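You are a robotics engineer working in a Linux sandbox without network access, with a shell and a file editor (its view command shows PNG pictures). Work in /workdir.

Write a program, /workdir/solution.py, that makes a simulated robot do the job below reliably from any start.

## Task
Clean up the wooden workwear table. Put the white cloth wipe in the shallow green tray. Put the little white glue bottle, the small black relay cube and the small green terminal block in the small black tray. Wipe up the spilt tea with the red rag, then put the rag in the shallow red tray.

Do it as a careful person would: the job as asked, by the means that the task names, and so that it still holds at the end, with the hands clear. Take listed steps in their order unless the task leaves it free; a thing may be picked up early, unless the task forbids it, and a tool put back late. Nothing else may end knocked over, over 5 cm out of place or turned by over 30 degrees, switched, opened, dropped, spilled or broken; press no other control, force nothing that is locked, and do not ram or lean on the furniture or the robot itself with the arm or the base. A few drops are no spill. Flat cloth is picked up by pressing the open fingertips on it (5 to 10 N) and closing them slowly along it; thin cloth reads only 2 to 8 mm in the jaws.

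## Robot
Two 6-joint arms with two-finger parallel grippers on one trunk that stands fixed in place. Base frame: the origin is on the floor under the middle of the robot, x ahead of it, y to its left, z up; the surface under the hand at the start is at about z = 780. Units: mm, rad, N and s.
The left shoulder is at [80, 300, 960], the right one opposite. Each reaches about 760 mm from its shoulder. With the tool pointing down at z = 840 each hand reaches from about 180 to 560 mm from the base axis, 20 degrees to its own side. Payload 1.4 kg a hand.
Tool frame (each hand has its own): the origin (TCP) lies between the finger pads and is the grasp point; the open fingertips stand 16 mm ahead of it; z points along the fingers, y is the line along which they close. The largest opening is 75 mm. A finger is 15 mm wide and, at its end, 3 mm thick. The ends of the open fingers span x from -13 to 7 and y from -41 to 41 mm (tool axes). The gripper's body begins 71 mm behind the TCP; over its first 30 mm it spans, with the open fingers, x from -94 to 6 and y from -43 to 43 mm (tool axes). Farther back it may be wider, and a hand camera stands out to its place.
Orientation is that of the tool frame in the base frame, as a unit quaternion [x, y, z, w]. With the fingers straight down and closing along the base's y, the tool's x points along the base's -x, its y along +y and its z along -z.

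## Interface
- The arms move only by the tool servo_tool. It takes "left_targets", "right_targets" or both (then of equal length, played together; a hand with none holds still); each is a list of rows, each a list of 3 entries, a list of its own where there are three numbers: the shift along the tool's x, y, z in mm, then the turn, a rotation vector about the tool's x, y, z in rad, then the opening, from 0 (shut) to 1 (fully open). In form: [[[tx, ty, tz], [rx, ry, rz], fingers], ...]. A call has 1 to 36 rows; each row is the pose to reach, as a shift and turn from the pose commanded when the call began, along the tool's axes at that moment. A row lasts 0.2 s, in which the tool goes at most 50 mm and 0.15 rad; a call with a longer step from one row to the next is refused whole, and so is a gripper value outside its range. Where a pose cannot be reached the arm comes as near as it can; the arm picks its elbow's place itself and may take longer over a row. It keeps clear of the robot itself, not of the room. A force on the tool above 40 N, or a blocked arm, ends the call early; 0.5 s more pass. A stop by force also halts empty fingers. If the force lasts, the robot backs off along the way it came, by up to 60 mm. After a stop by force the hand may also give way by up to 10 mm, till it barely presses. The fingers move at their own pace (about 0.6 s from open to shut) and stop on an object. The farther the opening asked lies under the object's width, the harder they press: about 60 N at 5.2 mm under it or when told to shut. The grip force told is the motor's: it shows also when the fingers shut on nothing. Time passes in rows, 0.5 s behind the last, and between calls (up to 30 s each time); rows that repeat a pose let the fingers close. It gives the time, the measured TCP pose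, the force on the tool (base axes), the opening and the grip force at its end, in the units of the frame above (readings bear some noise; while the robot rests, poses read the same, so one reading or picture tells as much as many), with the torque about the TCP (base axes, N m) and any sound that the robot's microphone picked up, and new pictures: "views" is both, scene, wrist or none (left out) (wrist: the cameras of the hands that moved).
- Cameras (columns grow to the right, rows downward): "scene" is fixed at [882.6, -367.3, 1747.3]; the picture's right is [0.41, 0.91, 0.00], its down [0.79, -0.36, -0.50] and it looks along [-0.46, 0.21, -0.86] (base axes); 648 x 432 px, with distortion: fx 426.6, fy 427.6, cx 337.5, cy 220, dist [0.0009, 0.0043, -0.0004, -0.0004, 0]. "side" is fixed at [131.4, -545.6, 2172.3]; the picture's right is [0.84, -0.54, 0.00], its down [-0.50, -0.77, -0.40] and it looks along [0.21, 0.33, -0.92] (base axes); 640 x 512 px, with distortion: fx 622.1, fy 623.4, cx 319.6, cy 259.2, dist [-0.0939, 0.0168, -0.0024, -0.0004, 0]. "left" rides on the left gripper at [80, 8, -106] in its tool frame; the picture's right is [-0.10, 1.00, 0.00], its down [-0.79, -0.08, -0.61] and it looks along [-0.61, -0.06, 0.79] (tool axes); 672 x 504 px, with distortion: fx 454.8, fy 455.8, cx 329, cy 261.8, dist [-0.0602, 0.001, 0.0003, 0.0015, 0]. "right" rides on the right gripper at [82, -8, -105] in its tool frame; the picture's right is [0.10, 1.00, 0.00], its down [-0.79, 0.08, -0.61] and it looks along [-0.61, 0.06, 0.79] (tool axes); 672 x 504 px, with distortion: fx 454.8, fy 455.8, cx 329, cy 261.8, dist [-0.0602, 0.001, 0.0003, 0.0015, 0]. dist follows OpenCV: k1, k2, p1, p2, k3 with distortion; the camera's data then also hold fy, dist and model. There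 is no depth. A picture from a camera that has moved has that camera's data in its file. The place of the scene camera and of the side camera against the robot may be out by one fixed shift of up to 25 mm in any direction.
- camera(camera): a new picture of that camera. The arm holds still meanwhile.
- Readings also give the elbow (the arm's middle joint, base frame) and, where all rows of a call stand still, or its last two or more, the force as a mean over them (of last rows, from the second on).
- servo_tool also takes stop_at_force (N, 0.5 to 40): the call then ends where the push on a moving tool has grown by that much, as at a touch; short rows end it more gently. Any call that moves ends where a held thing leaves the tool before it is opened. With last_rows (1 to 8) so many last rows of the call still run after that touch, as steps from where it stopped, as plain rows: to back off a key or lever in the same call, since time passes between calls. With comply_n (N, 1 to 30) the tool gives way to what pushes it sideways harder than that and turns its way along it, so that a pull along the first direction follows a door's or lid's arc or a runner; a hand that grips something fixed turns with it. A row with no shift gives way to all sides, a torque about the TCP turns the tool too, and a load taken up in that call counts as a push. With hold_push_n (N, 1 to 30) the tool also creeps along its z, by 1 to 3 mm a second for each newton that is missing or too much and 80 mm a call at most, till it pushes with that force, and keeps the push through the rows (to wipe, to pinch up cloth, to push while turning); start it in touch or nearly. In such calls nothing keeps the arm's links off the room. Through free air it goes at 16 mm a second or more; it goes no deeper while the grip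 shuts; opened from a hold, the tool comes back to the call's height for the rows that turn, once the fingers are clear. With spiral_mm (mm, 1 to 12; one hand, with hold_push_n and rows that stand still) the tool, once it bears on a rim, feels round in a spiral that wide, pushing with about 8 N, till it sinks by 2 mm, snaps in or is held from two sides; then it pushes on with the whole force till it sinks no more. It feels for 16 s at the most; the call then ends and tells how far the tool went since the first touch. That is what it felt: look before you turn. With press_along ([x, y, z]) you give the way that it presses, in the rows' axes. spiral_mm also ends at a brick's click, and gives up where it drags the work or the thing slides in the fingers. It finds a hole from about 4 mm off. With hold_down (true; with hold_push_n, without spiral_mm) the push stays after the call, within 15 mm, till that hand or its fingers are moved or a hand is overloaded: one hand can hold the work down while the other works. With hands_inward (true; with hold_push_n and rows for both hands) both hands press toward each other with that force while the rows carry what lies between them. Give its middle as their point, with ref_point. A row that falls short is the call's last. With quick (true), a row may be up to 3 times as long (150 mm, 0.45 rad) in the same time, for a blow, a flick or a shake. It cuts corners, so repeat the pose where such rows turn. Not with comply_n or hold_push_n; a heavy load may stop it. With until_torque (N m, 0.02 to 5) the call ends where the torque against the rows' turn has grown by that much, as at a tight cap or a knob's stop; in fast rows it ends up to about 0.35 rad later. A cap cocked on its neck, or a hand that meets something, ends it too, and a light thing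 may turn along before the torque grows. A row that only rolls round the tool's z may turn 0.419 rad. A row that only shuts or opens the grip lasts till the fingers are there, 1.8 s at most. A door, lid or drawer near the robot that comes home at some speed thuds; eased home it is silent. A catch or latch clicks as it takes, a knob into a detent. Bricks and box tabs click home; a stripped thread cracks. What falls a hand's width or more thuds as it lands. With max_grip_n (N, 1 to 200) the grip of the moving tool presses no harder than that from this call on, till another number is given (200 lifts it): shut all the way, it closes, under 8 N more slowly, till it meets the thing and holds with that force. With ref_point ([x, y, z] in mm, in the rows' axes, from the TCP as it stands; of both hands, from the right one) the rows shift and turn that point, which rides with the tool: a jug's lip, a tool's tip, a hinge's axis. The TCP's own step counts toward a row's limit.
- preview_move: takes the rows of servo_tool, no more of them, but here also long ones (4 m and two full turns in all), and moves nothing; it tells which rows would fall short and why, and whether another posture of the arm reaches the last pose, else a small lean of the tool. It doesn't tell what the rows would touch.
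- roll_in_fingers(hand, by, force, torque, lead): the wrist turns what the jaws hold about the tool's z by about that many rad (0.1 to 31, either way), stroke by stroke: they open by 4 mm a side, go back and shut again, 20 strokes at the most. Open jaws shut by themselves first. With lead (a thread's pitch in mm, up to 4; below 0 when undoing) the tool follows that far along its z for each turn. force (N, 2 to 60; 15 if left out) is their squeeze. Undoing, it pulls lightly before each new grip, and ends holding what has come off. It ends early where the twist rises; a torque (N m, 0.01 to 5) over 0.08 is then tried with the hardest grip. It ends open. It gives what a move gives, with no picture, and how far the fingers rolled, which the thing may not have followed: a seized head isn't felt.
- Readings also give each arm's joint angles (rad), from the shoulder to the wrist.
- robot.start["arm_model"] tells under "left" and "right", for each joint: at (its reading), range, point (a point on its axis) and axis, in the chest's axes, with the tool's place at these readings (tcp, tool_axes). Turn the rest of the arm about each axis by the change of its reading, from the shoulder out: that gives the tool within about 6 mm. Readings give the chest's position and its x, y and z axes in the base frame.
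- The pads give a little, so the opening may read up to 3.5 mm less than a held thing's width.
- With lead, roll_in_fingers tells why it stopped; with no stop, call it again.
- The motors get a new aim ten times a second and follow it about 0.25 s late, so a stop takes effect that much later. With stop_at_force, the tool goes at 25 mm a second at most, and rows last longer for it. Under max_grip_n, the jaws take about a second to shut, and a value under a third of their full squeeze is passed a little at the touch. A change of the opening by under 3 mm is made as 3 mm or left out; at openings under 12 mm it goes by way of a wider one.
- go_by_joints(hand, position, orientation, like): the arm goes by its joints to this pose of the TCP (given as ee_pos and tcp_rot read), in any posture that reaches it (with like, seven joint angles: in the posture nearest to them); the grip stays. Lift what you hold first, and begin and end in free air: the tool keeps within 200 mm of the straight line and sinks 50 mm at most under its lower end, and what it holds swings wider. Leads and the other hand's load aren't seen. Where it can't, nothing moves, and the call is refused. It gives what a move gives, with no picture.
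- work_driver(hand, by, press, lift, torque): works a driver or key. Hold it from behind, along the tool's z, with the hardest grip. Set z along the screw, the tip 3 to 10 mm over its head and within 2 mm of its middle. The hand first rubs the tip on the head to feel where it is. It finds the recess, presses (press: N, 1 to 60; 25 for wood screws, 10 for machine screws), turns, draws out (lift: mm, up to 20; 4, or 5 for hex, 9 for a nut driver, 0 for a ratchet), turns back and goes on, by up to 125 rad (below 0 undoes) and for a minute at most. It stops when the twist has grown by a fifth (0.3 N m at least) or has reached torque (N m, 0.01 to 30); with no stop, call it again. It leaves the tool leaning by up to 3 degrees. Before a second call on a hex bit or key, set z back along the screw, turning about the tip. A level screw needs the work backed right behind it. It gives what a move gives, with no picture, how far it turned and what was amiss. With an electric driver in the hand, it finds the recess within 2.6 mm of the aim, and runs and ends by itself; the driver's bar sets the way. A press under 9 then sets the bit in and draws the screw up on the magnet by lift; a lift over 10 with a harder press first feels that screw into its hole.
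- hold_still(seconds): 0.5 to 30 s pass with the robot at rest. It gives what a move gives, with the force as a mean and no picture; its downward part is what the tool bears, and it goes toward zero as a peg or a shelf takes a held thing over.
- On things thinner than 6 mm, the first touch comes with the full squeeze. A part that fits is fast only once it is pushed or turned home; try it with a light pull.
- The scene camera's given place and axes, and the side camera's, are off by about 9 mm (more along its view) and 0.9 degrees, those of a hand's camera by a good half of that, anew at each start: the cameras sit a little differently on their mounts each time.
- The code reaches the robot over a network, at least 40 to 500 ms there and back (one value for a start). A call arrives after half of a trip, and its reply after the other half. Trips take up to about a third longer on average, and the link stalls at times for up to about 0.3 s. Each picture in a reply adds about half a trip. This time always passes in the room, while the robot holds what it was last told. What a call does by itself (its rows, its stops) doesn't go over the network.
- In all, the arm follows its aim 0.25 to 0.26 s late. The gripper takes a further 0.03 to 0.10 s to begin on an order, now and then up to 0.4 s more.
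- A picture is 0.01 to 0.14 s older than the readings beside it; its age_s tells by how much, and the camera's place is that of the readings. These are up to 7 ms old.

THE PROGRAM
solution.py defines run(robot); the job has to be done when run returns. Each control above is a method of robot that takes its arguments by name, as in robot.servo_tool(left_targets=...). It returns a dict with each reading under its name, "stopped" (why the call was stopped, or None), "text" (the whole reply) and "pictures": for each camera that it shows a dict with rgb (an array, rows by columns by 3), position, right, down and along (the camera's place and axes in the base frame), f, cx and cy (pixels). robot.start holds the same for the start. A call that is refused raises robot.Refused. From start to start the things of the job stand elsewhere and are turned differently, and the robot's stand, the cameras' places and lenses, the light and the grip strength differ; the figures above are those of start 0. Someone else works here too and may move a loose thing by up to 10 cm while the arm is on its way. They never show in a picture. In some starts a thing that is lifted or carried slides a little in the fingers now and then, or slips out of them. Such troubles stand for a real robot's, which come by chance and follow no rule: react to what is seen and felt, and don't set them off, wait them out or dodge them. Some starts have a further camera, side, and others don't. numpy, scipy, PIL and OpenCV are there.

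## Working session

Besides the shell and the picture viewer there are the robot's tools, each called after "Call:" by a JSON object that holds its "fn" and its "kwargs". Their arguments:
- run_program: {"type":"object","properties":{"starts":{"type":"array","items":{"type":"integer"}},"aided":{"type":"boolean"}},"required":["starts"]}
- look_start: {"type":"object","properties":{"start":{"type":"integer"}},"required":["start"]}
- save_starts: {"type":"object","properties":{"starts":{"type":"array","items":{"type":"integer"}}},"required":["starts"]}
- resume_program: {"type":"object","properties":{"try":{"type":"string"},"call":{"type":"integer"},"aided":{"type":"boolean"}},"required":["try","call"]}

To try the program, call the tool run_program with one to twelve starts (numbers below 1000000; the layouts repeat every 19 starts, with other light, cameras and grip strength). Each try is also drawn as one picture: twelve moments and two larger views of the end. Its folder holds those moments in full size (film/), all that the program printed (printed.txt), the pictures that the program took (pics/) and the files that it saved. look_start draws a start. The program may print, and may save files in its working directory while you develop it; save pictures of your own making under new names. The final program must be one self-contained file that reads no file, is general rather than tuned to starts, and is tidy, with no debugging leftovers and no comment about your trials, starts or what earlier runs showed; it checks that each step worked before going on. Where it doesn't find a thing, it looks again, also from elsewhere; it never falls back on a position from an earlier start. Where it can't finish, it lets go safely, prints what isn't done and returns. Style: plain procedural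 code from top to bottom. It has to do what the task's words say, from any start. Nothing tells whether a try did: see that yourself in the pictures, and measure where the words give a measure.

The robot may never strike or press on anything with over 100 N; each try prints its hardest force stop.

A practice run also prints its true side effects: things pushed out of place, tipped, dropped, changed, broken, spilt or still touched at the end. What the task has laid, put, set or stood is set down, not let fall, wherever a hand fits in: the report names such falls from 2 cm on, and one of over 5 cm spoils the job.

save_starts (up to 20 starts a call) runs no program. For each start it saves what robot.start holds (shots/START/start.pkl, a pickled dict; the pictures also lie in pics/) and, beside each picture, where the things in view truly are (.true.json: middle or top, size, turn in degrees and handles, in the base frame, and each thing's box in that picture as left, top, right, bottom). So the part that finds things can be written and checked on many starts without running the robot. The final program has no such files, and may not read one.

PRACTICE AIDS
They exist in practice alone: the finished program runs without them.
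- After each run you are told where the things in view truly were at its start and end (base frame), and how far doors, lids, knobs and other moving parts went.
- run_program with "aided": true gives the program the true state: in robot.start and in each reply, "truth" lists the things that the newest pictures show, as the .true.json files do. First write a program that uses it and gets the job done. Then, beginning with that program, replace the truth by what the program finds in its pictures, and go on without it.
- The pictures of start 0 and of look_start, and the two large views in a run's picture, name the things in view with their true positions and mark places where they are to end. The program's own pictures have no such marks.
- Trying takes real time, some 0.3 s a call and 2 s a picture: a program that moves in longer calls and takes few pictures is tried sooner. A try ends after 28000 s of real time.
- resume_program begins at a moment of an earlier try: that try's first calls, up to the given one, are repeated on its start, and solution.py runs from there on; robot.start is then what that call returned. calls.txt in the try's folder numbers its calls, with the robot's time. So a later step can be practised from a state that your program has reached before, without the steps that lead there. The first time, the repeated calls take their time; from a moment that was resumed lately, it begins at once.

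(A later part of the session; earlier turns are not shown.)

View /workdir/dev/m.png

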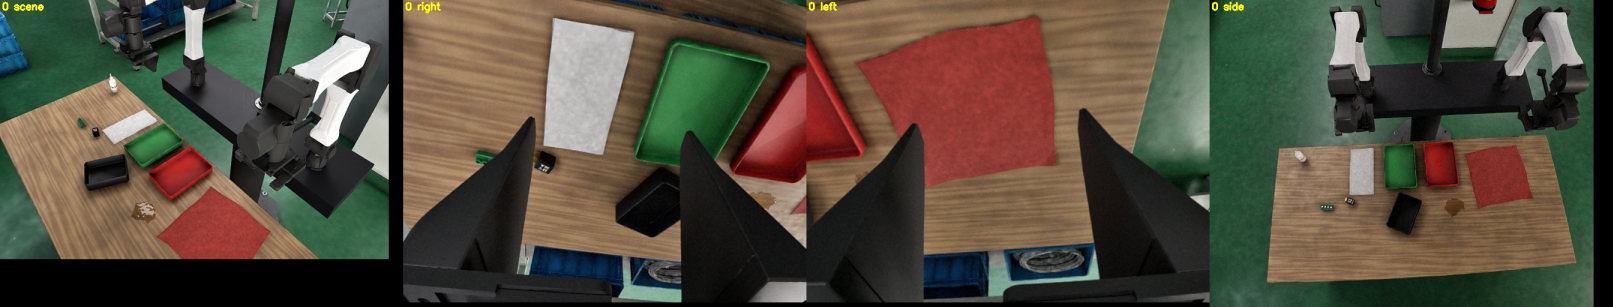

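```bash
cd /workdir/dev; wc -l src/*.py; cat src/a_head.py src/b_see.py
```

```text
  179 src/a_head.py
  416 src/b_see.py
  286 src/c_move.py
  490 src/d_job.py
 1371 total
"""Clean up the workwear table.

The right hand lays the wipe in the green tray and sets the glue bottle, the relay and the terminal block in the
black tray. The left hand mops up the tea with the rag and lays the rag in the red tray.

Lengths are in mm, angles in degrees, and all is in the base frame unless said otherwise. What the program knows
at any moment is kept in one record, w, which is handed to the functions.
"""
import itertools
from types import SimpleNamespace

import cv2
import numpy as np
from scipy.optimize import least_squares
from scipy.spatial.transform import Rotation

# ---------------------------------------------------------------- the robot and the things

TABLE = 780.0
UP = np.array([0.0, 0.0, 1.0])
FULL_GAP = 75.0
ARM_AXIS = {"left": np.array([60.0, 300.0, 960.0]), "right": np.array([60.0, -300.0, 960.0])}
SHOULDER, UPPER_ARM, FOREARM, WRIST_LINK = 20.0, 264.0, 252.3, 73.8
HAND_CAMERA = np.array([80.0, 0.0, -105.0])  # tool frame
WRIST = np.array([-43.0, 0.0, -167.0])  # where the last two axes cross, tool frame
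# A finger's cross-sections from its tip to its root: tool z, least tool x, thickness.
FINGER = np.array([[15, -8, 3], [6, -11, 4], [-5, -20, 8], [-17, -28, 12], [-30, -37, 16], [-43, -47, 20],
                   [-55, -58, 24]], float)

TRAYS = ("black tray", "green tray", "red tray")
PARTS = ("glue bottle", "relay", "terminal block")
HOME = {"wipe": "green tray", "rag": "red tray"}
COLOUR = {"black tray": "black", "green tray": "tray green", "red tray": "tray red", "glue bottle": "white",
          "relay": "glossy black", "terminal block": "green", "wipe": "white", "rag": "red", "tea": "brown"}
# What has to be found first, for it or its shadow has much the same colour.
RIVALS = {"glue bottle": ("green tray", "wipe"), "relay": TRAYS + ("wipe", "glue bottle"),
          "terminal block": ("green tray",), "rag": ("red tray",), "tea": TRAYS}
WOOD = np.array([140.0, 110.0, 83.0])  # pictures are balanced so that the table has this colour
TRAY_FLOOR, TRAY_WALL = 4.0, 4.0
GRIP = {"glue bottle": 20, "relay": 30, "terminal block": 30}  # N
PINCH_GAP = 60.0
LET_GO = 10.0  # how far the fingers open to release a part
TRIES = 8
HANGING = TABLE + 225  # with the hand at this height a cloth hangs clear of the trays
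CELL = 2.0
MAP = np.dstack(np.meshgrid(np.arange(180, 900, CELL), np.arange(-760, 760, CELL), indexing="ij"))


def ring(length, width, corner, z, x=0.0):
    """Points round a level rectangle with rounded corners."""
    a = np.radians(np.add.outer([0, 90, 180, 270], [1, 23, 45, 67, 89])).ravel()
    return np.c_[x + np.sign(np.cos(a)) * (length / 2 - corner) + corner * np.cos(a),
                 np.sign(np.sin(a)) * (width / 2 - corner) + corner * np.sin(a), np.full(a.size, z)]


def slab(length, width, corner, bottom, top, x=0.0):
    return np.vstack([ring(length, width, corner, z, x) for z in (bottom, top)])


def turned(*profile):
    """A convex body of revolution, given as (diameter, height) pairs."""
    return np.vstack([ring(d, d, d / 2, z) for d, z in profile])


# Each rigid thing is a list of convex pieces, the main body first, with the middle of its foot at the origin.
# The lowest 2 mm of each are rounded off and never show.
SHAPE = {
    "black tray": [slab(139.5, 99.5, 9, 0, 40)],
    "green tray": [slab(188.5, 128.5, 9, 0, 22)],
    "red tray": [slab(188.5, 128.5, 9, 0, 22)],
    "glue bottle": [turned((28, 0), (28, 57), (14, 66)), turned((14, 66), (14, 75)), turned((7, 75), (3, 95))],
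    "relay": [slab(28, 22, 1.5, 0, 26)],
    "terminal block": [slab(48, 22, 1.5, 0, 12.5), slab(45, 9, 4.5, 12.5, 18)],
}
# The ways in which a part can lie, as turns about x and y from the way it normally stands.
RESTS = {"glue bottle": [(0, 0), (0, 90)], "relay": [(0, 0), (90, 0), (0, 90)],
         "terminal block": [(0, 0), (90, 0), (0, 90)]}


# ---------------------------------------------------------------- geometry

def unit(v):
    return v / np.linalg.norm(v, axis=-1, keepdims=True)


def wrap(angle, period=360.0):
    return (angle + period / 2) % period - period / 2


def spin(yaw):
    c, s = np.cos(np.radians(yaw)), np.sin(np.radians(yaw))
    return np.array([[c, -s, 0.0], [s, c, 0.0], [0.0, 0.0, 1.0]])


def rotation(vector):
    return Rotation.from_rotvec(vector, degrees=True).as_matrix()


def altered(record, **changes):
    return SimpleNamespace(**{**vars(record), **changes})


def on_table(w, points):
    cells = ((points[..., :2] - MAP[0, 0]) / CELL).round()
    within = cells.clip(0, np.array(w.table.shape) - 1).astype(int)
    return (cells == within).all(axis=-1) & w.table[within[..., 0], within[..., 1]]


def azimuth(hand, point):
    offset = np.asarray(point)[..., :2] - ARM_AXIS[hand][:2]
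    return np.degrees(np.arctan2(offset[..., 1], offset[..., 0]))


def make_thing(name, place, yaw=0.0, rest=(0, 0)):
    """A rigid thing whose main body stands with the middle of its foot at place."""
    lying = Rotation.from_euler("xy", rest, degrees=True).as_matrix()
    pieces = [piece @ lying.T for piece in SHAPE[name]]
    low, high = pieces[0].min(axis=0), pieces[0].max(axis=0)
    foot = np.r_[(low[:2] + high[:2]) / 2, low[2]]
    return SimpleNamespace(name=name, place=np.array(place, float), yaw=yaw, rest=rest, size=high - low,
                           pieces=[np.maximum(piece - foot, (-np.inf, -np.inf, 2.0)) for piece in pieces])


def heap_in(tray, name):
    """The room that a cloth takes up in a tray."""
    return altered(tray, name=name, pieces=[slab(*tray.size[:2] - 20, 9, 0, 45)])


def pieces_of(thing):
    return [piece @ spin(thing.yaw).T + thing.place for piece in thing.pieces]


def overhang(tray, points):
    """How far points lie outside a tray's outline, seen from above; negative inside."""
    local = (np.asarray(points) - tray.place) @ spin(tray.yaw)
    return (abs(local[..., :2]) - tray.size[:2] / 2).max(axis=-1)


def box_points(xs, ys, zs):
    return np.array(list(itertools.product(xs, ys, zs)), float)


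def hand_pieces(hand, gap):
    """The hand as convex pieces in the tool frame: two fingers, body, camera and wrist."""
    fingers = [np.vstack([box_points((7, (7 + x) / 2, x), (s * gap / 2, s * (gap / 2 + thick)), (z,))
                          for z, x, thick in FINGER]) for s in (-1, 1)]
    rack = gap / 2 + 48
    body = np.vstack([box_points(np.linspace(-94, 7, 7), np.linspace(-rack, rack, 9), (-63,)),
                      box_points(np.linspace(-85, -20, 4), (-gap / 2 - 24, -gap / 2, gap / 2, gap / 2 + 24), (-55,)),
                      box_points(np.linspace(-94, 7, 4), (-43, 0, 43), (-101,))])
    side = 8 if hand == "left" else -8
    camera = np.vstack([box_points((68, 84, 100), side + np.array([-16, 0, 16]), (-96, -126)),
                        box_points((20, 35, 50), (-8, 8), (-122,))])
    wrist = box_points((-88, -43, 2), (-45, 0, 45), (-110, -170, -225, -280))
    return fingers + [body, camera, wrist]


def reading(w, hand):
    return np.array(w.reply[hand + "_ee_pos"], float), Rotation.from_quat(w.reply[hand + "_tcp_rot"]).as_matrix()


def gap_of(w, hand):
    return w.reply[hand + "_finger_gap"]


def droop(w, hand, point):
    """The turn by which the true hand differs from its reading; it swings round with the arm."""
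    return rotation(spin(azimuth(hand, point)) @ w.droop[hand])


def hand_pose(w, hand):
    point, axes = reading(w, hand)
    return point - w.sag[hand] * UP, droop(w, hand, point) @ axes


def tcp(w, hand):
    return hand_pose(w, hand)[0]


# ---------------------------------------------------------------- pictures

def to_pixels(view, points):
    """Where points of the room show in a picture."""
    local = (np.asarray(points, float) - view.place) @ view.axes
    flat = local[:, :2] / np.maximum(local[:, 2:], 5.0)
    r2 = np.minimum((flat ** 2).sum(axis=1, keepdims=True), 1.5)
    return flat * (1 + view.dist[0] * r2 + view.dist[1] * r2 ** 2) * view.lens.diagonal()[:2] + view.lens[:2, 2]


def undistort(view, pixels):
    return cv2.undistortPoints(np.array(pixels, float).reshape(-1, 1, 2), view.lens, view.dist)[:, 0]


def to_level(view, pixels, z):
    """Where the rays of these pixels meet the level z; rays that don't fall end far away."""
    rays = np.c_[undistort(view, pixels), np.ones(len(pixels))] @ view.axes.T
    return view.place + rays * (z - view.place[2]) / np.minimum(rays[:, 2:], -1e-3)


def silhouette(view, pieces):
    mask = np.zeros(view.rgb.shape[:2], np.uint8)
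    for piece in pieces:
        if ((piece - view.place) @ view.axes[:, 2]).max() > 5:
            corners = np.clip(to_pixels(view, piece), -5000, 5000).round().astype(np.int32)
            cv2.fillConvexPoly(mask, cv2.convexHull(corners), 1)
    return mask > 0


def morph(mask, operation, radius):
    disc = cv2.getStructuringElement(cv2.MORPH_ELLIPSE, (2 * int(radius) + 1,) * 2)
    return cv2.morphologyEx(mask.astype(np.uint8), operation, disc) > 0


def grow(mask, radius):
    return cv2.distanceTransform((~mask).astype(np.uint8), cv2.DIST_L2, 5) < int(radius) + 0.5


def blobs(mask, least):
    """The connected regions of a mask with at least so many pixels, the largest first."""
    _, labels, stats, _ = cv2.connectedComponentsWithStats(mask.astype(np.uint8))
    areas = stats[1:, cv2.CC_STAT_AREA]
    return [labels == k + 1 for k in np.argsort(-areas)[:15] if areas[k] >= least]


def pixels_of(mask):
    return np.argwhere(mask)[:, ::-1].astype(float)


def sort_colours(w, camera, rgb):
    """Balance a picture on the table's wood and give a mask for each colour of the job."""
    rgb = cv2.GaussianBlur(rgb.astype(np.float32), (0, 0), 0.7) + 4
    r, g, b = np.moveaxis(rgb, 2, 0)
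    woodlike = (g > 0.6 * r) & (g < 0.9 * r) & (b > 0.55 * g) & (b < 0.93 * g) & (r > 60)
    wood = np.median(rgb[woodlike], axis=0) if woodlike.sum() > 2000 else WOOD
    cast = w.cast.setdefault(camera, wood / WOOD * WOOD[1] / wood[1])
    rgb = rgb / cast * WOOD[1] / wood[1]
    red, blue, light = np.log(rgb[..., 0] / rgb[..., 1]), np.log(rgb[..., 2] / rgb[..., 1]), rgb.max(axis=2)
    warm = red - blue
    grey = (red > -0.08) & (abs(warm) < 0.2)
    dark = (light < 48) & (red > -0.3) & (red < 0.6)
    shade = np.log(rgb[..., 0])
    return {
        "wood": (red > 0.05) & (red < 0.5) & (warm > 0.2) & (light > 55),
        "white": grey & (light > 105),
        "pale": (grey & (light > 70)) | ((red > -0.08) & (abs(warm) < 0.3) & (light > 70) & (light < 135)),
        "black": dark | (grey & (light < 105)),
        "glossy black": dark | grey,
        "green": (red < -0.15) & (blue < 0.05) & (light > 25),
        "tray green": (red < -0.15) & (blue < 0.42 * red - 0.2) & (light > 25),
        "red": (red > 0.52) & (blue > -0.4) & (light > 45),
        "tray red": grow((red > 1.08) & (light > 40), 2) & (red > 0.6),
        "print or brass": (grey & (light > 95)) | ((red > 0.15) & (blue < -0.55) & (light > 50)),
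        "folds": abs(cv2.GaussianBlur(shade, (0, 0), 0.7) - cv2.GaussianBlur(shade, (0, 0), 2.4)) > 0.04,
        "brown": (red > 0.25) & (red < 0.6) & (blue < -0.43) & (light > 60),
    }


def find_fingertips(w, hand, view):
    """Tell from the open fingertips in its picture how far a hand's camera sits from where it is said to."""
    gap, (point, axes) = gap_of(w, hand), hand_pose(w, hand)
    tips = np.array([[7, -gap / 2 - 1.35, 14], [7, gap / 2 + 1.35, 14]]) @ axes.T + point
    dark = np.any(blobs(morph(view.masks["black"], cv2.MORPH_OPEN, 1), 5000) or [view.masks["black"]], axis=0)
    seen = []
    for u, v in to_pixels(view, tips).astype(int):
        corner = np.array([u - 60, v - 70])
        near = pixels_of(dark[v - 70:v + 70, u - 60:u + 60]) + corner
        top = near[near[:, 1] < near[:, 1].min(initial=1e9) + 5]
        if len(top) == 0 or top[0, 1] == corner[1] or np.ptp(top[:, 0]) > 16:
            return
        seen.append((top[:, 0].mean(), top[0, 1] - 0.5))
    fit = least_squares(lambda shift: (to_pixels(view, tips - axes @ shift) - seen).ravel(), np.zeros(3))
    if np.linalg.norm(fit.x) < 18 and abs(fit.fun).max() < 4:
        w.mount[hand].append(fit.x)


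def make_view(w, camera, picture):
    """A picture with its colour masks, its corrected place, and a mask of what the robot itself hides."""
    view = SimpleNamespace(
        camera=camera, rgb=picture["rgb"], masks=sort_colours(w, camera, picture["rgb"]),
        sightings={}, taken={}, place=np.array(picture["position"], float),
        axes=np.column_stack([picture["right"], picture["down"], picture["along"]]),
        lens=np.array([[picture["f"], 0, picture["cx"]], [0, picture.get("fy", picture["f"]), picture["cy"]],
                       [0, 0, 1]], float),
        dist=np.array(picture.get("dist", np.zeros(5)), float))
    if camera in ARM_AXIS:
        view.pivot, axes = hand_pose(w, camera)
        turn = droop(w, camera, view.pivot)
        view.place, view.axes = view.pivot + turn @ (view.place - view.pivot), turn @ view.axes
        if gap_of(w, camera) > FULL_GAP - 3:
            find_fingertips(w, camera, view)
        view.place = view.place + axes @ np.median(w.mount[camera] or [np.zeros(3)], axis=0)
        view.slack = np.array([0.1, 0.1, 4, 2, 2, 0.01])
    else:
        shift, turn = w.correction[camera]
        view.pivot = view.place = view.place + shift
        view.axes = turn @ view.axes
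        view.slack = np.array([0.01, 0.01, 10, 0.01, 0.01, 0.01])
    view.hidden = np.zeros(view.rgb.shape[:2], bool)
    for hand in ARM_AXIS:
        point, axes = hand_pose(w, hand)
        pieces = [piece @ axes.T + point for piece in hand_pieces(hand, gap_of(w, hand))]
        if hand == camera:
            view.hidden |= grow(silhouette(view, pieces[:3]), 8 if w.mount[hand] else 30)
        else:
            elbow = box_points(*[(c - 45, c + 45) for c in w.reply[hand + "_elbow"]])
            forearm = np.vstack([elbow, pieces[4][3::4]])
            view.hidden |= grow(silhouette(view, pieces + [forearm]), 4)
    return view


def picture_of(w, camera):
    return w.robot.camera(camera=camera)["pictures"][camera]


def look(w, camera):
    return make_view(w, camera, picture_of(w, camera))


# ---------------------------------------------------------------- finding rigid things

def edge_points(view, region, usable):
    """Points on the outer edge of a region, moved to where the colour changes fastest, without distortion."""
    contours, _ = cv2.findContours(region.astype(np.uint8), cv2.RETR_EXTERNAL, cv2.CHAIN_APPROX_NONE)
    pixels = np.vstack([np.zeros((0, 1, 2), int), *contours])[:, 0]
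    pixels = pixels[usable[pixels[:, 1], pixels[:, 0]]]
    if len(pixels) < 12:
        return None
    u, v = pixels[::len(pixels) // 200 + 1].T
    soft = cv2.GaussianBlur(region.astype(np.float32), (0, 0), 1.5)
    outward = -unit(np.stack([g[v, u] for g in np.gradient(soft)[::-1]], axis=1) + 1e-9)
    steps = np.arange(-2.25, 3.3, 0.5)
    probes = np.c_[u, v][:, None] + outward[:, None] * steps[:, None]
    colours = cv2.remap(view.rgb.astype(np.float32) ** 2, probes.astype(np.float32), None, cv2.INTER_LINEAR)
    change = (np.diff(colours, axis=1).astype(float) ** 2).sum(axis=2) ** 2 + 1e-9
    return undistort(view, np.c_[u, v] + outward * (change @ (steps[1:] - 0.25) / change.sum(axis=1))[:, None])


def nudged(view, nudge):
    """The view with its camera shifted and turned about its pivot."""
    turn = rotation(nudge[3:])
    return altered(view, place=view.pivot + turn @ (view.place - view.pivot) + nudge[:3], axes=turn @ view.axes)


def edge_misfit(view, thing, edge):
    """Pixels by which edge points lie outside a thing's outline."""
    misfit = np.full(len(edge), np.inf)
    for piece in pieces_of(thing):
        local = (piece - view.place) @ view.axes
        flat = local[:, :2] / np.maximum(local[:, 2:], 5.0)
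        hull = flat[cv2.convexHull(flat.astype(np.float32), returnPoints=False)[:, 0]]
        normals = unit((np.roll(hull, -1, axis=0) - hull)[:, ::-1] * (1, -1) + 1e-12)
        misfit = np.minimum(misfit, (edge @ normals.T - (hull * normals).sum(axis=1)).max(axis=1))
    return misfit * view.lens[0, 0]


def adjust(sightings, things, scales, freedom=60.0):
    """Fit things (x, y, yaw, within their freedom) and cameras (within their slack) to (view, name, edge points).

    Edge points that miss by more than a scale, in pixels, count ever less. Gives the fitted things by name, the
    nudge for each camera and the misfits of the edge points.
    """
    views = {view.camera: view for view, _, _ in sightings}
    slack = np.concatenate([view.slack for view in views.values()] + [np.full(3 * len(things), freedom)])

    def unpack(x):
        nudges, moves = np.split(x * slack, [6 * len(views)])
        fitted = {t.name: altered(t, place=t.place + (dx, dy, 0), yaw=t.yaw + turn)
                  for t, (dx, dy, turn) in zip(things, moves.reshape(-1, 3))}
        return fitted, dict(zip(views, nudges.reshape(-1, 6)))

    def misfits(x):
        fitted, nudges = unpack(x)
        return np.concatenate([edge_misfit(nudged(view, nudges[view.camera]), fitted[name], edge)
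                               for view, name, edge in sightings])

    x = np.zeros(len(slack))
    for scale in scales:
        miss = misfits(x)
        slopes = np.array([misfits(x + 1e-3 * step) - miss for step in np.eye(len(x))]) * 1e3
        weighted = slopes * 0.15 / (1 + (miss / scale) ** 2) / scale ** 2
        x -= np.linalg.solve(weighted @ slopes.T + np.eye(len(x)), weighted @ miss + x)
    return *unpack(x), misfits(x)


def blind_spots(w, view, name):
    """The part of a picture in which a thing can't be told from the robot or from another of its colour."""
    mask = view.hidden.copy()
    mask[:3] = mask[-3:] = mask[:, :3] = mask[:, -3:] = True
    for rival in RIVALS.get(name, ()):
        mask |= view.taken.get(rival, False)
        if rival in w.done:
            mask |= grow(silhouette(view, pieces_of(w.things[rival])), 4)
    return mask


def best_guess(view, name, middle, known, edge, fine):
    """Of all the ways in which a thing may lie near middle, the one that explains the edge points best."""
    guesses = [(known, -0.15)] if known else []
    for rest in RESTS.get(name, [(0, 0)]):
        yaws = range(0, 180, 30) if name != "glue bottle" else range(0, 360, 45) if any(rest) else [0]
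        guesses += [(make_thing(name, middle, yaw, rest), 0.25 * any(rest)) for yaw in yaws]
    tries = []
    for guess, doubt in guesses:
        fitted, _, miss = adjust([(view, name, edge)], [guess], fine * np.array([12, 8, 5, 3, 2, 2]))
        tries.append((np.log1p((miss / fine) ** 2).mean() + doubt, fitted[name]))
    return min(tries, key=lambda t: t[0])[1]


def match_region(view, name, region, blind, middle, known, again=False):
    """Fit a tray or a part near middle to a region of its colour; None if the two don't agree.

    When measuring a known thing again, the fit starts from its pose alone and keeps what the picture doesn't tell.
    """
    beside_wood = grow(morph(view.masks["wood"], cv2.MORPH_OPEN, 1), 3)
    usable = ~grow(blind, 2) & (beside_wood if name in TRAYS and not again else True)
    edge = edge_points(view, region, usable)
    if edge is None:
        return None
    fine = max(0.7, 0.6 * view.lens[0, 0] / np.linalg.norm(middle - view.place))
    if again:
        guess, scales, freedom = known, [16, 12, 8, 5, 3, 2, 2, 1, 1, 1], 8.0
    else:
        guess, scales, freedom = best_guess(view, name, middle, known, edge, fine), [2, 2, 1, 1, 1, 1], 60.0
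    fitted, nudges, miss = adjust([(view, name, edge)], [guess], fine * np.array(scales), freedom)
    thing, nudge = fitted[name], nudges[view.camera]
    shape = silhouette(nudged(view, nudge), pieces_of(thing))
    corners = to_pixels(nudged(view, nudge), np.vstack(pieces_of(thing))).astype(np.float32)
    core = morph(shape, cv2.MORPH_ERODE, 1)
    matched = shape & ~core & usable & grow(region, 2 * fine + 1) & grow(~region & ~shape, 2 * fine + 1)
    shown = matched.sum() / cv2.arcLength(cv2.convexHull(corners), True) / 0.9
    solid = 1 - (core & view.masks["wood"] & ~blind).sum() / max((core & ~blind).sum(), 1)
    inside = (region & grow(shape, 2 * fine)).sum() / region.sum()
    on_wood = middle[2] > TABLE or (matched & beside_wood).sum() > 0.15 * matched.sum()
    if on_wood and shown > (0.4 if name in PARTS else 0.07 if again else 0.25) and solid > 0.65 and inside > 0.75:
        return SimpleNamespace(thing=thing, nudge=nudge, edge=edge[abs(miss) < 3 * fine], area=grow(shape, 2 * fine),
                               score=shown * solid * inside)
    return None


def cleaned(mask):
    return morph(morph(mask, cv2.MORPH_OPEN, 1), cv2.MORPH_CLOSE, 1)


def sight_rigid(w, view, name):
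    """Find a tray or a part on the table by its colour and outline; None if it doesn't show well enough."""
    blind = blind_spots(w, view, name)
    sightings = []
    for region in blobs(cleaned(view.masks[COLOUR[name]] & ~blind), 25):
        known = w.things.get(name)
        if known and (region & silhouette(view, pieces_of(known))).sum() > 0.4 * region.sum():
            middle = np.r_[known.place[:2], TABLE]
        else:
            known, height = None, SHAPE[name][0][:, 2].max()
            middle = np.r_[to_level(view, [pixels_of(region).mean(axis=0)], TABLE + height / 2)[0, :2], TABLE]
        if not on_table(w, middle):
            continue
        expected = silhouette(view, pieces_of(make_thing(name, middle))).sum()
        black = (region & view.masks["black"]).sum() / region.sum()
        if not 0.15 < region.sum() / max(expected, 1) < 2.5 or (name == "relay" and black < 0.12):
            continue
        found = match_region(view, name, region, blind, middle, known and altered(known, place=middle))
        trays = [w.things[tray] for tray in TRAYS if tray in w.things and name in PARTS]
        if found and all(overhang(tray, found.thing.place) > 5 for tray in trays):
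            sightings.append(found)
    return max(sightings, key=lambda s: s.score, default=None)


def beyond_table(w, view):
    """The part of a picture whose rays miss the table."""
    rows, columns = view.rgb.shape[:2]
    pixels = np.dstack(np.meshgrid(np.arange(2, columns, 4), np.arange(2, rows, 4)))
    missed = ~on_table(w, to_level(view, pixels.reshape(-1, 2), TABLE)).reshape(pixels.shape[:2])
    return cv2.resize(missed.astype(np.uint8), (columns, rows), interpolation=cv2.INTER_NEAREST) > 0


def mouth_of(view, tray, inset):
    """The part of a picture that shows the inside of a tray."""
    return silhouette(view, [ring(*tray.size[:2] - 2 * inset, 5, tray.size[2]) @ spin(tray.yaw).T + tray.place])


def sight_again(w, view, thing):
    """Measure a rigid thing close to where it is believed to be; also gives the share of that place in its colour."""
    shape = silhouette(view, pieces_of(thing))
    blind = view.hidden | ~grow(shape, 25 * view.lens[0, 0] / np.linalg.norm(thing.place - view.place))
    blind[:3] = blind[-3:] = blind[:, :3] = blind[:, -3:] = True
    if thing.place[2] == TABLE:
        for other in [w.things[name] for name in RIVALS.get(thing.name, ()) if name in w.things and name in SHAPE]:
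            blind |= grow(silhouette(view, pieces_of(other)), 6)
        blind |= grow(beyond_table(w, view), 4)
    else:
        tray = w.things["black tray"]
        wall = silhouette(view, [pieces_of(tray)[0]]) & ~mouth_of(view, tray, 0)
        blind |= grow(wall, 5) | grow(beyond_table(w, view), 4) & ~mouth_of(view, tray, 0)
    mask = cleaned(view.masks["pale" if thing.name == "glue bottle" else COLOUR[thing.name]] & ~blind)
    share = (mask & shape).sum() / max((shape & ~blind).sum(), 1)
    regions = [region for region in blobs(mask, 25) if (region & shape).any()]
    found = match_region(view, thing.name, regions[0], blind, thing.place, thing, again=True) if regions else None
    return found, share


# ---------------------------------------------------------------- finding cloth and tea

def map_area(cells):
    return cells.sum() * CELL ** 2


def from_above(view, image, z):
    """A picture or a mask laid onto the map's grid, as if all that it shows lay at the level z."""
    points = np.c_[MAP.reshape(-1, 2), np.full(MAP[..., 0].size, z)]
    pixels = to_pixels(view, points).reshape(MAP.shape).astype(np.float32)
    return cv2.remap(image.astype(np.uint8), pixels, None, cv2.INTER_NEAREST).astype(image.dtype)


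def stains(w, view):
    """The cells of the map where a picture shows tea, or a spot that is browner or shinier than the wood round it."""
    things = [piece for thing in w.things.values() if "pieces" in vars(thing) for piece in pieces_of(thing)]
    covered = view.hidden | silhouette(view, things) | morph(view.masks["red"], cv2.MORPH_OPEN, 4)
    bare = ~grow(~from_above(view, ~covered, TABLE) | ~w.table, 16 / CELL)
    rgb = cv2.GaussianBlur(view.rgb.astype(np.float32), (0, 0), 2.0 if view.camera in ARM_AXIS else 0.7) + 4
    warmth = from_above(view, np.clip(200 * np.log(rgb[..., 0] / rgb[..., 2]), 0, 255).astype(np.uint8), TABLE)
    odd = np.any(blobs(bare & (cv2.absdiff(warmth, cv2.medianBlur(warmth, 25)) > 21), 6), axis=0)
    return bare & (odd | from_above(view, cleaned(view.masks["brown"]), TABLE))


def sight_flat(w, view, name):
    """Find a cloth or the tea in a picture as a patch on the table; None if it doesn't show."""
    blind = blind_spots(w, view, name)
    mask = view.masks[COLOUR[name]] & ~blind
    thinnest, least = {"wipe": (36, 3500), "rag": (30, 6000), "tea": (20, 900)}[name]
    top = morph(from_above(view, mask, TABLE + 2) & w.table, cv2.MORPH_CLOSE, 7 if name == "tea" else 3)
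    wood, seen = from_above(view, view.masks["wood"], TABLE + 2), from_above(view, ~blind, TABLE + 2)
    for patch in blobs(morph(top, cv2.MORPH_OPEN, thinnest / 2 / CELL), least / CELL ** 2):
        around = grow(patch, 8) & ~grow(patch, 4)
        if (around & wood).sum() < 0.4 * (around & seen).sum():
            continue
        points = MAP[patch]
        _, (length, width), yaw = cv2.minAreaRect(points.astype(np.float32))
        thing = SimpleNamespace(name=name, place=np.r_[points.mean(axis=0), TABLE], patch=patch,
                                yaw=yaw + 90 * (width > length), size=np.r_[sorted((length, width))[::-1], 5.0])
        area = np.zeros(mask.shape, np.uint8)
        contours, _ = cv2.findContours(grow(patch, 3).astype(np.uint8), cv2.RETR_EXTERNAL, cv2.CHAIN_APPROX_NONE)
        rim = MAP[contours[0][:, 0, 1], contours[0][:, 0, 0]]
        cv2.fillPoly(area, [to_pixels(view, np.c_[rim, np.full(len(rim), TABLE + 2)]).round().astype(np.int32)], 1)
        return SimpleNamespace(thing=thing, area=area > 0, score=(around & seen).sum() / around.sum())
    return None


def sight(w, view, name):
    """Find a thing in a picture, after those that it could be mistaken for."""
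    if name not in view.sightings:
        for rival in RIVALS.get(name, ()):
            if rival not in w.done:
                sight(w, view, rival)
        found = view.sightings[name] = (sight_rigid if name in SHAPE else sight_flat)(w, view, name)
        if found:
            view.taken[name] = found.area
        elif name in TRAYS and name in w.things:
            view.taken[name] = grow(silhouette(view, pieces_of(w.things[name])), 4)
    return view.sightings[name]


def calibrate(w, pictures):
    """Correct the fixed cameras' places and the hands' droop so that all pictures agree on where the trays are."""
    views = [make_view(w, camera, picture) for camera, picture in pictures.items()]
    sightings, things = [], []
    for name in TRAYS:
        seen = [(view, sight(w, view, name)) for view in views if sight(w, view, name)]
        if seen:
            things.append(max((found for _, found in seen), key=lambda found: found.score).thing)
            sightings += [(view, name, found.edge) for view, found in seen
                          if np.linalg.norm(found.thing.place - things[-1].place) < 90]
    if not sightings:
        return set()
    for view in views:
        view.slack = np.array([2, 2, 3, 3, 3, 2.5] if view.camera in ARM_AXIS else [15, 15, 18, 0.8, 0.8, 0.8])
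    things, nudges, _ = adjust(sightings, things, [60, 40, 20, 10, 5, 3, 2, 1, 1, 1, 1, 1])
    for camera, nudge in nudges.items():
        if camera in ARM_AXIS:
            w.droop[camera] = w.droop[camera] + nudge[3:] @ spin(azimuth(camera, reading(w, camera)[0]))
        else:
            shift, turn = w.correction[camera]
            w.correction[camera] = shift + nudge[:3], rotation(nudge[3:]) @ turn
    w.things.update(things)
    return set(nudges)


def outline_table(w, view):
    """Strike from the map what a fixed camera shows to lie beyond the table's edges."""
    wood = blobs(morph(from_above(view, view.masks["wood"], TABLE), cv2.MORPH_OPEN, 4), 10000)
    if wood:
        corners = cv2.boxPoints(cv2.minAreaRect(pixels_of(np.any(wood, axis=0)).astype(np.float32)))
        top = cv2.fillConvexPoly(np.zeros(w.table.shape, np.uint8), corners.round().astype(np.int32), 1)
        w.table &= grow(top > 0, 4) | ~from_above(view, np.ones(view.rgb.shape[:2], bool), TABLE)
```

```bash
cd /workdir/dev; cat src/c_move.py
```

```text
# ---------------------------------------------------------------- reach and clearance

def attitude(heading, pitch=0.0, side=0.0):
    """Tool axes with the fingers down and the camera behind; pitch swings the fingertips toward the heading."""
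    angles = np.stack(np.broadcast_arrays(heading, -np.asarray(pitch), side), axis=-1)
    return Rotation.from_euler("ZYX", angles, degrees=True).as_matrix() * (-1, 1, -1)


def combinations(*values):
    return np.array(list(itertools.product(*values)), float).T


def spare_reach(w, hand, points, axes):
    """By how much poses stay within the arm's limits: mm of stretch or degrees of a joint, whichever is least."""
    axes = droop(w, hand, points.reshape(-1, 3).mean(axis=0)).T @ axes
    wrist = points + axes @ WRIST - ARM_AXIS[hand]
    outward = unit(wrist * (1, 1, 0))
    lean = np.arctan2((axes[..., 2] * outward).sum(axis=-1), -axes[..., 2, 2])
    ahead = np.linalg.norm(wrist[..., :2], axis=-1) - SHOULDER - WRIST_LINK * np.sin(lean)
    above = wrist[..., 2] + WRIST_LINK * np.cos(lean)
    stretch = np.hypot(ahead, above)
    forearm = np.arctan2(above, ahead) - np.arccos(
        np.clip((stretch ** 2 + FOREARM ** 2 - UPPER_ARM ** 2) / (2 * stretch * FOREARM), -1, 1))
    across = outward * np.cos(lean)[..., None] + UP * np.sin(lean)[..., None]
    roll = np.arccos(np.clip(-(axes[..., 0] * across).sum(axis=-1), -1, 1))
    return np.min([502 - stretch, stretch - 125, 8 - np.degrees(forearm - lean), 113 - np.degrees(roll)], axis=0)


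def lean_to_reach(w, hand, points, axes):
    """The same poses, each leaned outward by as little as brings it within reach."""
    leans = np.arange(0.0, 50.0)
    hinges = np.cross(unit((points - ARM_AXIS[hand]) * (1, 1, 0)), UP)
    turns = rotation((hinges[:, None] * leans[:, None]).reshape(-1, 3)).reshape(len(points), -1, 3, 3)
    leaned = turns @ axes[:, None]
    spare = spare_reach(w, hand, points[:, None], leaned)
    return leaned[np.arange(len(points)), (np.minimum(spare, 0) - 0.1 * leans).argmax(axis=1)]


def obstacles(w, skip=()):
    """What a hand must keep clear of, as upright boxes: (middle, yaw, half sizes, top)."""
    boxes = [(np.array([60.0, 0.0]), 0.0, np.array([120.0, 450.0]), 878.0)]  # the shelf that bears the arms
    boxes += [(axis[:2], 0.0, np.array([55.0, 55.0]), 1050.0) for axis in ARM_AXIS.values()]
    boxes += w.bumps
    for name, thing in w.things.items():
        if name in skip or "pieces" not in vars(thing):
            continue
        spans = [(piece.min(axis=0), piece.max(axis=0)) for piece in thing.pieces]
        if name in TRAYS:
            low, high = spans[0]
            wall = TRAY_WALL * np.eye(3)
            spans = [(low, np.where(wall[k], low + wall[k], high)) for k in (0, 1)]
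            spans += [(np.where(wall[k], high - wall[k], low), high) for k in (0, 1)]
        for low, high in spans:
            middle = thing.place + spin(thing.yaw) @ (low + high) / 2
            boxes.append((middle[:2], thing.yaw, (high - low)[:2] / 2, thing.place[2] + high[2]))
    return boxes


def clearance(w, hand, points, axes, gap, skip=(), load=None):
    """For each pose, the least distance of the hand and its load from obstacles, and of its body from the table."""
    pieces = hand_pieces(hand, gap)
    shell = np.vstack(pieces[2:] + pieces[:2] + ([load.points] if load else []))
    x, y, z = np.einsum("nij,kj->ink", axes, shell).astype(np.float32) + points.T[..., None].astype(np.float32)
    least = z[:, :sum(map(len, pieces[2:]))].min(axis=1) - TABLE
    for middle, yaw, half, top in obstacles(w, skip):
        c, s = map(float, spin(yaw)[:2, 0])
        dx, dy = x - float(middle[0]), y - float(middle[1])
        out = np.array([abs(c * dx + s * dy) - float(half[0]), abs(c * dy - s * dx) - float(half[1]), z - float(top)])
        distance = np.sqrt((np.maximum(out, 0) ** 2).sum(axis=0)) + np.minimum(out.max(axis=0), 0)
        least = np.minimum(least, distance.min(axis=1))
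    return least


def merit(w, hand, points, axes, gap, enough, skip=(), load=None):
    """How good poses are: clearance up to enough, less a charge for being near or past the limits of reach."""
    spare = spare_reach(w, hand, points, axes)
    score = np.where(spare < 0, 3 * spare - 30, 0.25 * np.minimum(spare, 12) - 3)
    near = spare > min(0, spare.max() - 5)
    score[~near] -= 100
    for part in np.array_split(np.flatnonzero(near), near.sum() // 500 + 1):
        score[part] += np.minimum(clearance(w, hand, points[part], axes[part], gap, skip, load), enough)
    return score


# ---------------------------------------------------------------- moving

def leg(w, hand, start, goal):
    """Closely spaced poses within reach from one pose to another, swinging round the arm's axis."""
    ends = []
    for point, axes in (start, goal):
        heading = azimuth(hand, point)
        angles = Rotation.from_matrix(spin(-heading) @ axes * (-1, 1, -1)).as_euler("ZYX", degrees=True)
        ends.append(np.r_[heading, np.linalg.norm((point - ARM_AXIS[hand])[:2]), point[2], angles])
    count = 2 + int(max(np.linalg.norm(goal[0] - start[0]) / 4, abs(ends[1] - ends[0])[[0, 3, 4, 5]].sum() / 1.5))
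    heading, radius, z, roll, pitch, side = np.linspace(*ends, count).T
    points = np.c_[ARM_AXIS[hand][:2] + radius[:, None] * np.c_[np.cos(np.radians(heading)),
                                                                np.sin(np.radians(heading))], z]
    return points, lean_to_reach(w, hand, points, attitude(heading + roll, -pitch, side))


def send(w, hand, rows, **options):
    """One call of the servo. Raises RuntimeError if it is refused or stopped, or if the load is lost."""
    try:
        w.reply = w.robot.servo_tool(**{hand + "_targets": rows}, **options)
    except w.robot.Refused as refusal:
        raise RuntimeError(f"a move was refused ({refusal})")
    load = w.load[hand]
    if load and gap_of(w, hand) < load.least_gap:
        w.load[hand] = None
        raise RuntimeError("it slipped out of the fingers")
    if w.reply["stopped"] and (load or "left the tool" not in w.reply["stopped"]):
        raise RuntimeError(f"the hand was stopped ({w.reply['stopped']})")


def follow(w, hand, points, axes, step=30.0, **options):
    """Take the hand through closely spaced poses. Rows count from where it is, which takes up the joints' give."""
    picks = [0]
    for k in range(1, len(points) - 1):
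        turn = Rotation.from_matrix(axes[picks[-1]].T @ axes[k + 1]).magnitude()
        if turn > 0.1 or np.linalg.norm(points[k + 1] - points[picks[-1]]) > step:
            picks.append(k)
    picks = picks[1:] + [len(points) - 1]
    for chunk in np.array_split(picks, len(picks) // 28 + 1):
        here, read = tcp(w, hand), reading(w, hand)[1]
        rows = [np.r_[(points[k] - here) @ read,
                      Rotation.from_matrix(read.T @ droop(w, hand, points[k]).T @ axes[k]).as_rotvec()]
                for k in chunk]
        first = int(max(np.linalg.norm(rows[0][:3]) / 45, np.linalg.norm(rows[0][3:]) / 0.14)) + 1
        rows = [rows[0] * k / first for k in range(1, first)] + rows
        send(w, hand, [[row[:3].tolist(), row[3:].tolist(), w.opening[hand]] for row in rows], **options)


def go(w, hand, point, axes, step=30.0):
    """Go directly to a pose nearby."""
    follow(w, hand, *leg(w, hand, hand_pose(w, hand), (np.array(point, float), axes)), step)


def settle(w, hand, point, axes, within, step=30.0):
    """Go to a pose and make up for what the joints' friction leaves; gives the miss, in which height counts half."""
    for tries_left in range(4, -1, -1):
        miss = np.linalg.norm((tcp(w, hand) - point) * (1, 1, 0.5))
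        if miss <= within or not tries_left:
            return miss
        go(w, hand, point, axes, step)


def rise(w, hand, z, step):
    point, axes = hand_pose(w, hand)
    for _ in range(3):
        if tcp(w, hand)[2] < z - 15:
            go(w, hand, (*point[:2], z), axes, step)


def travel(w, hand, point, axes):
    """Go to a pose anywhere: up as far as is needed to pass over everything, across, and down."""
    start, goal = hand_pose(w, hand), (np.array(point, float), axes)
    load, routes = w.load[hand], []
    for z in np.arange(min(start[0][2], goal[0][2]), 1041.0, 15.0).tolist() or [1040.0]:
        over = [(np.r_[p[:2], max(p[2], z)], a) for p, a in (start, goal)]
        points, turns = leg(w, hand, *over)
        room = clearance(w, hand, points, turns, max(gap_of(w, hand), FULL_GAP * w.opening[hand]),
                         [load.name] if load else [], load).min()
        routes.append((min(room, 28) - 0.02 * z, over))
        if room > 28:
            break
    corners = [start, *max(routes, key=lambda route: route[0])[1], goal]
    legs = [leg(w, hand, a, b) for a, b in zip(corners, corners[1:])]
    follow(w, hand, *(np.concatenate(part) for part in zip(*legs)))


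def set_fingers(w, hand, gap, rows=1, **options):
    """Open or shut the fingers where the hand stands, evenly over so many rows."""
    openings = np.linspace(gap_of(w, hand), gap, rows + 1)[1:].clip(0, FULL_GAP) / FULL_GAP
    w.opening[hand] = float(openings[-1])
    if gap > 0:
        w.load[hand] = None
    send(w, hand, [[[0, 0, 0], [0, 0, 0], float(o)] for o in (*openings, openings[-1])], **options)


def touch_down(w, hand, point, axes):
    """Lower the hand till it no longer follows, about at point.

    Gives how far above point it came to rest, and how far the command has gone beyond that. The joints are so soft
    that a step against something firm adds only a few newtons.
    """
    go(w, hand, point + 10 * UP, axes, step=8)
    stalls = 0
    for steps in range(1, 13):
        before, axes = hand_pose(w, hand)
        go(w, hand, before - 7 * UP, axes, step=4)
        above = tcp(w, hand)[2] - point[2]
        stalls = stalls + 1 if before[2] - tcp(w, hand)[2] < 2.5 else 0
        if stalls >= (1 if above < 2 else 2 if above < 8 else 3) or above < -10:
            break
    return above, above - 10 + 7 * steps


def park(w, hand):
    """Bring an empty hand up and to its own side, where it hides nothing."""
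    heading = 35.0 * np.sign(ARM_AXIS[hand][1])
    point = ARM_AXIS[hand] + spin(heading) @ (240.0, 0.0, 45.0)
    if np.linalg.norm(tcp(w, hand) - point) > 30:
        travel(w, hand, point, attitude(heading))


# ---------------------------------------------------------------- looking for things

def note(w, thing):
    """Enter a thing's pose; what lies in the black tray goes where the tray goes."""
    old = w.things.get(thing.name)
    if old and thing.name == "black tray":
        turn = wrap(thing.yaw - old.yaw, 180)
        for part in [w.things[name] for name in PARTS if name in w.things and w.things[name].place[2] > TABLE]:
            part.place, part.yaw = thing.place + spin(turn) @ (part.place - old.place), part.yaw + turn
    w.things[thing.name] = thing


def survey(w, names, pictures=None, doubt=15.0):
    """Look with the fixed cameras and give the names seen.

    A rigid thing's entry changes only if it shows farther from it than doubt, or more still where it shows poorly.
    """
    seen = set()
    for camera in w.correction:
        if seen >= set(names):
            break
        view = make_view(w, camera, pictures[camera]) if pictures else look(w, camera)
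        for name in [n for n in names if n not in seen]:
            found, entry = sight(w, view, name), w.things.get(name)
            if not found or found.score < (0.33 if name in SHAPE else 0.6):
                continue
            seen.add(name)
            if not entry or name not in SHAPE or np.linalg.norm(found.thing.place - entry.place) > doubt / found.score:
                note(w, found.thing)
    return seen


def look_at(w, hand, spot, distance):
    """Take a picture with a hand's camera that shows a spot from this far, and beside the load if there is one."""
    load = w.load[hand]
    roll, pitch = combinations(range(-90, 91, 15), range(0, 50, 5))
    axes = attitude(azimuth(hand, spot) + roll, pitch)
    points = spot - axes @ (HAND_CAMERA + distance * unit(np.array([-0.49, 0.45 if load else 0.0, 1.0])))
    score = merit(w, hand, points, axes, FULL_GAP, 35, [load.name] if load else [], load)
    best = np.argmax(score - 0.05 * abs(roll) - 0.1 * pitch)
    if not load:
        w.opening[hand] = 1.0
    travel(w, hand, points[best], axes[best])
    return look(w, hand)


def places_to_look(w, hand, name):
    """Where a thing was last seen; then where each fixed camera sees it, with the hand away; then the whole table."""
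    if name in w.things:
        yield w.things[name].place
    park(w, hand)
    for camera in w.correction:
        found = sight(w, look(w, camera), name)
        if found:
            yield found.thing.place
    side = np.sign(ARM_AXIS[hand][1])
    for x, y in ((340, 480), (500, 480), (660, 450), (660, 200), (500, 200), (340, 200), (420, -30), (600, -30)):
        yield np.array([x, side * y, TABLE])


def locate(w, hand, name):
    """Find a thing and measure it with a hand's camera; None if it is nowhere to be seen."""
    distance = {"rag": 400, "wipe": 350, "glue bottle": 330}.get(name, 340 if name in TRAYS else 290)
    for spot in places_to_look(w, hand, name):
        for _ in range(3):
            found = sight(w, look_at(w, hand, spot, distance), name)
            if not found:
                break
            if np.linalg.norm(found.thing.place - spot) < 45 and found.score > (0.3 if name in TRAYS else 0.5):
                note(w, found.thing)
                return found.thing
            spot = found.thing.place
    return None


def find(w, hand, name):
    """Find a thing with the fixed cameras, the hand being out of their way, or else with the hand's camera."""
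    park(w, hand)
    return w.things[name] if survey(w, [name], doubt=0) else locate(w, hand, name)
```

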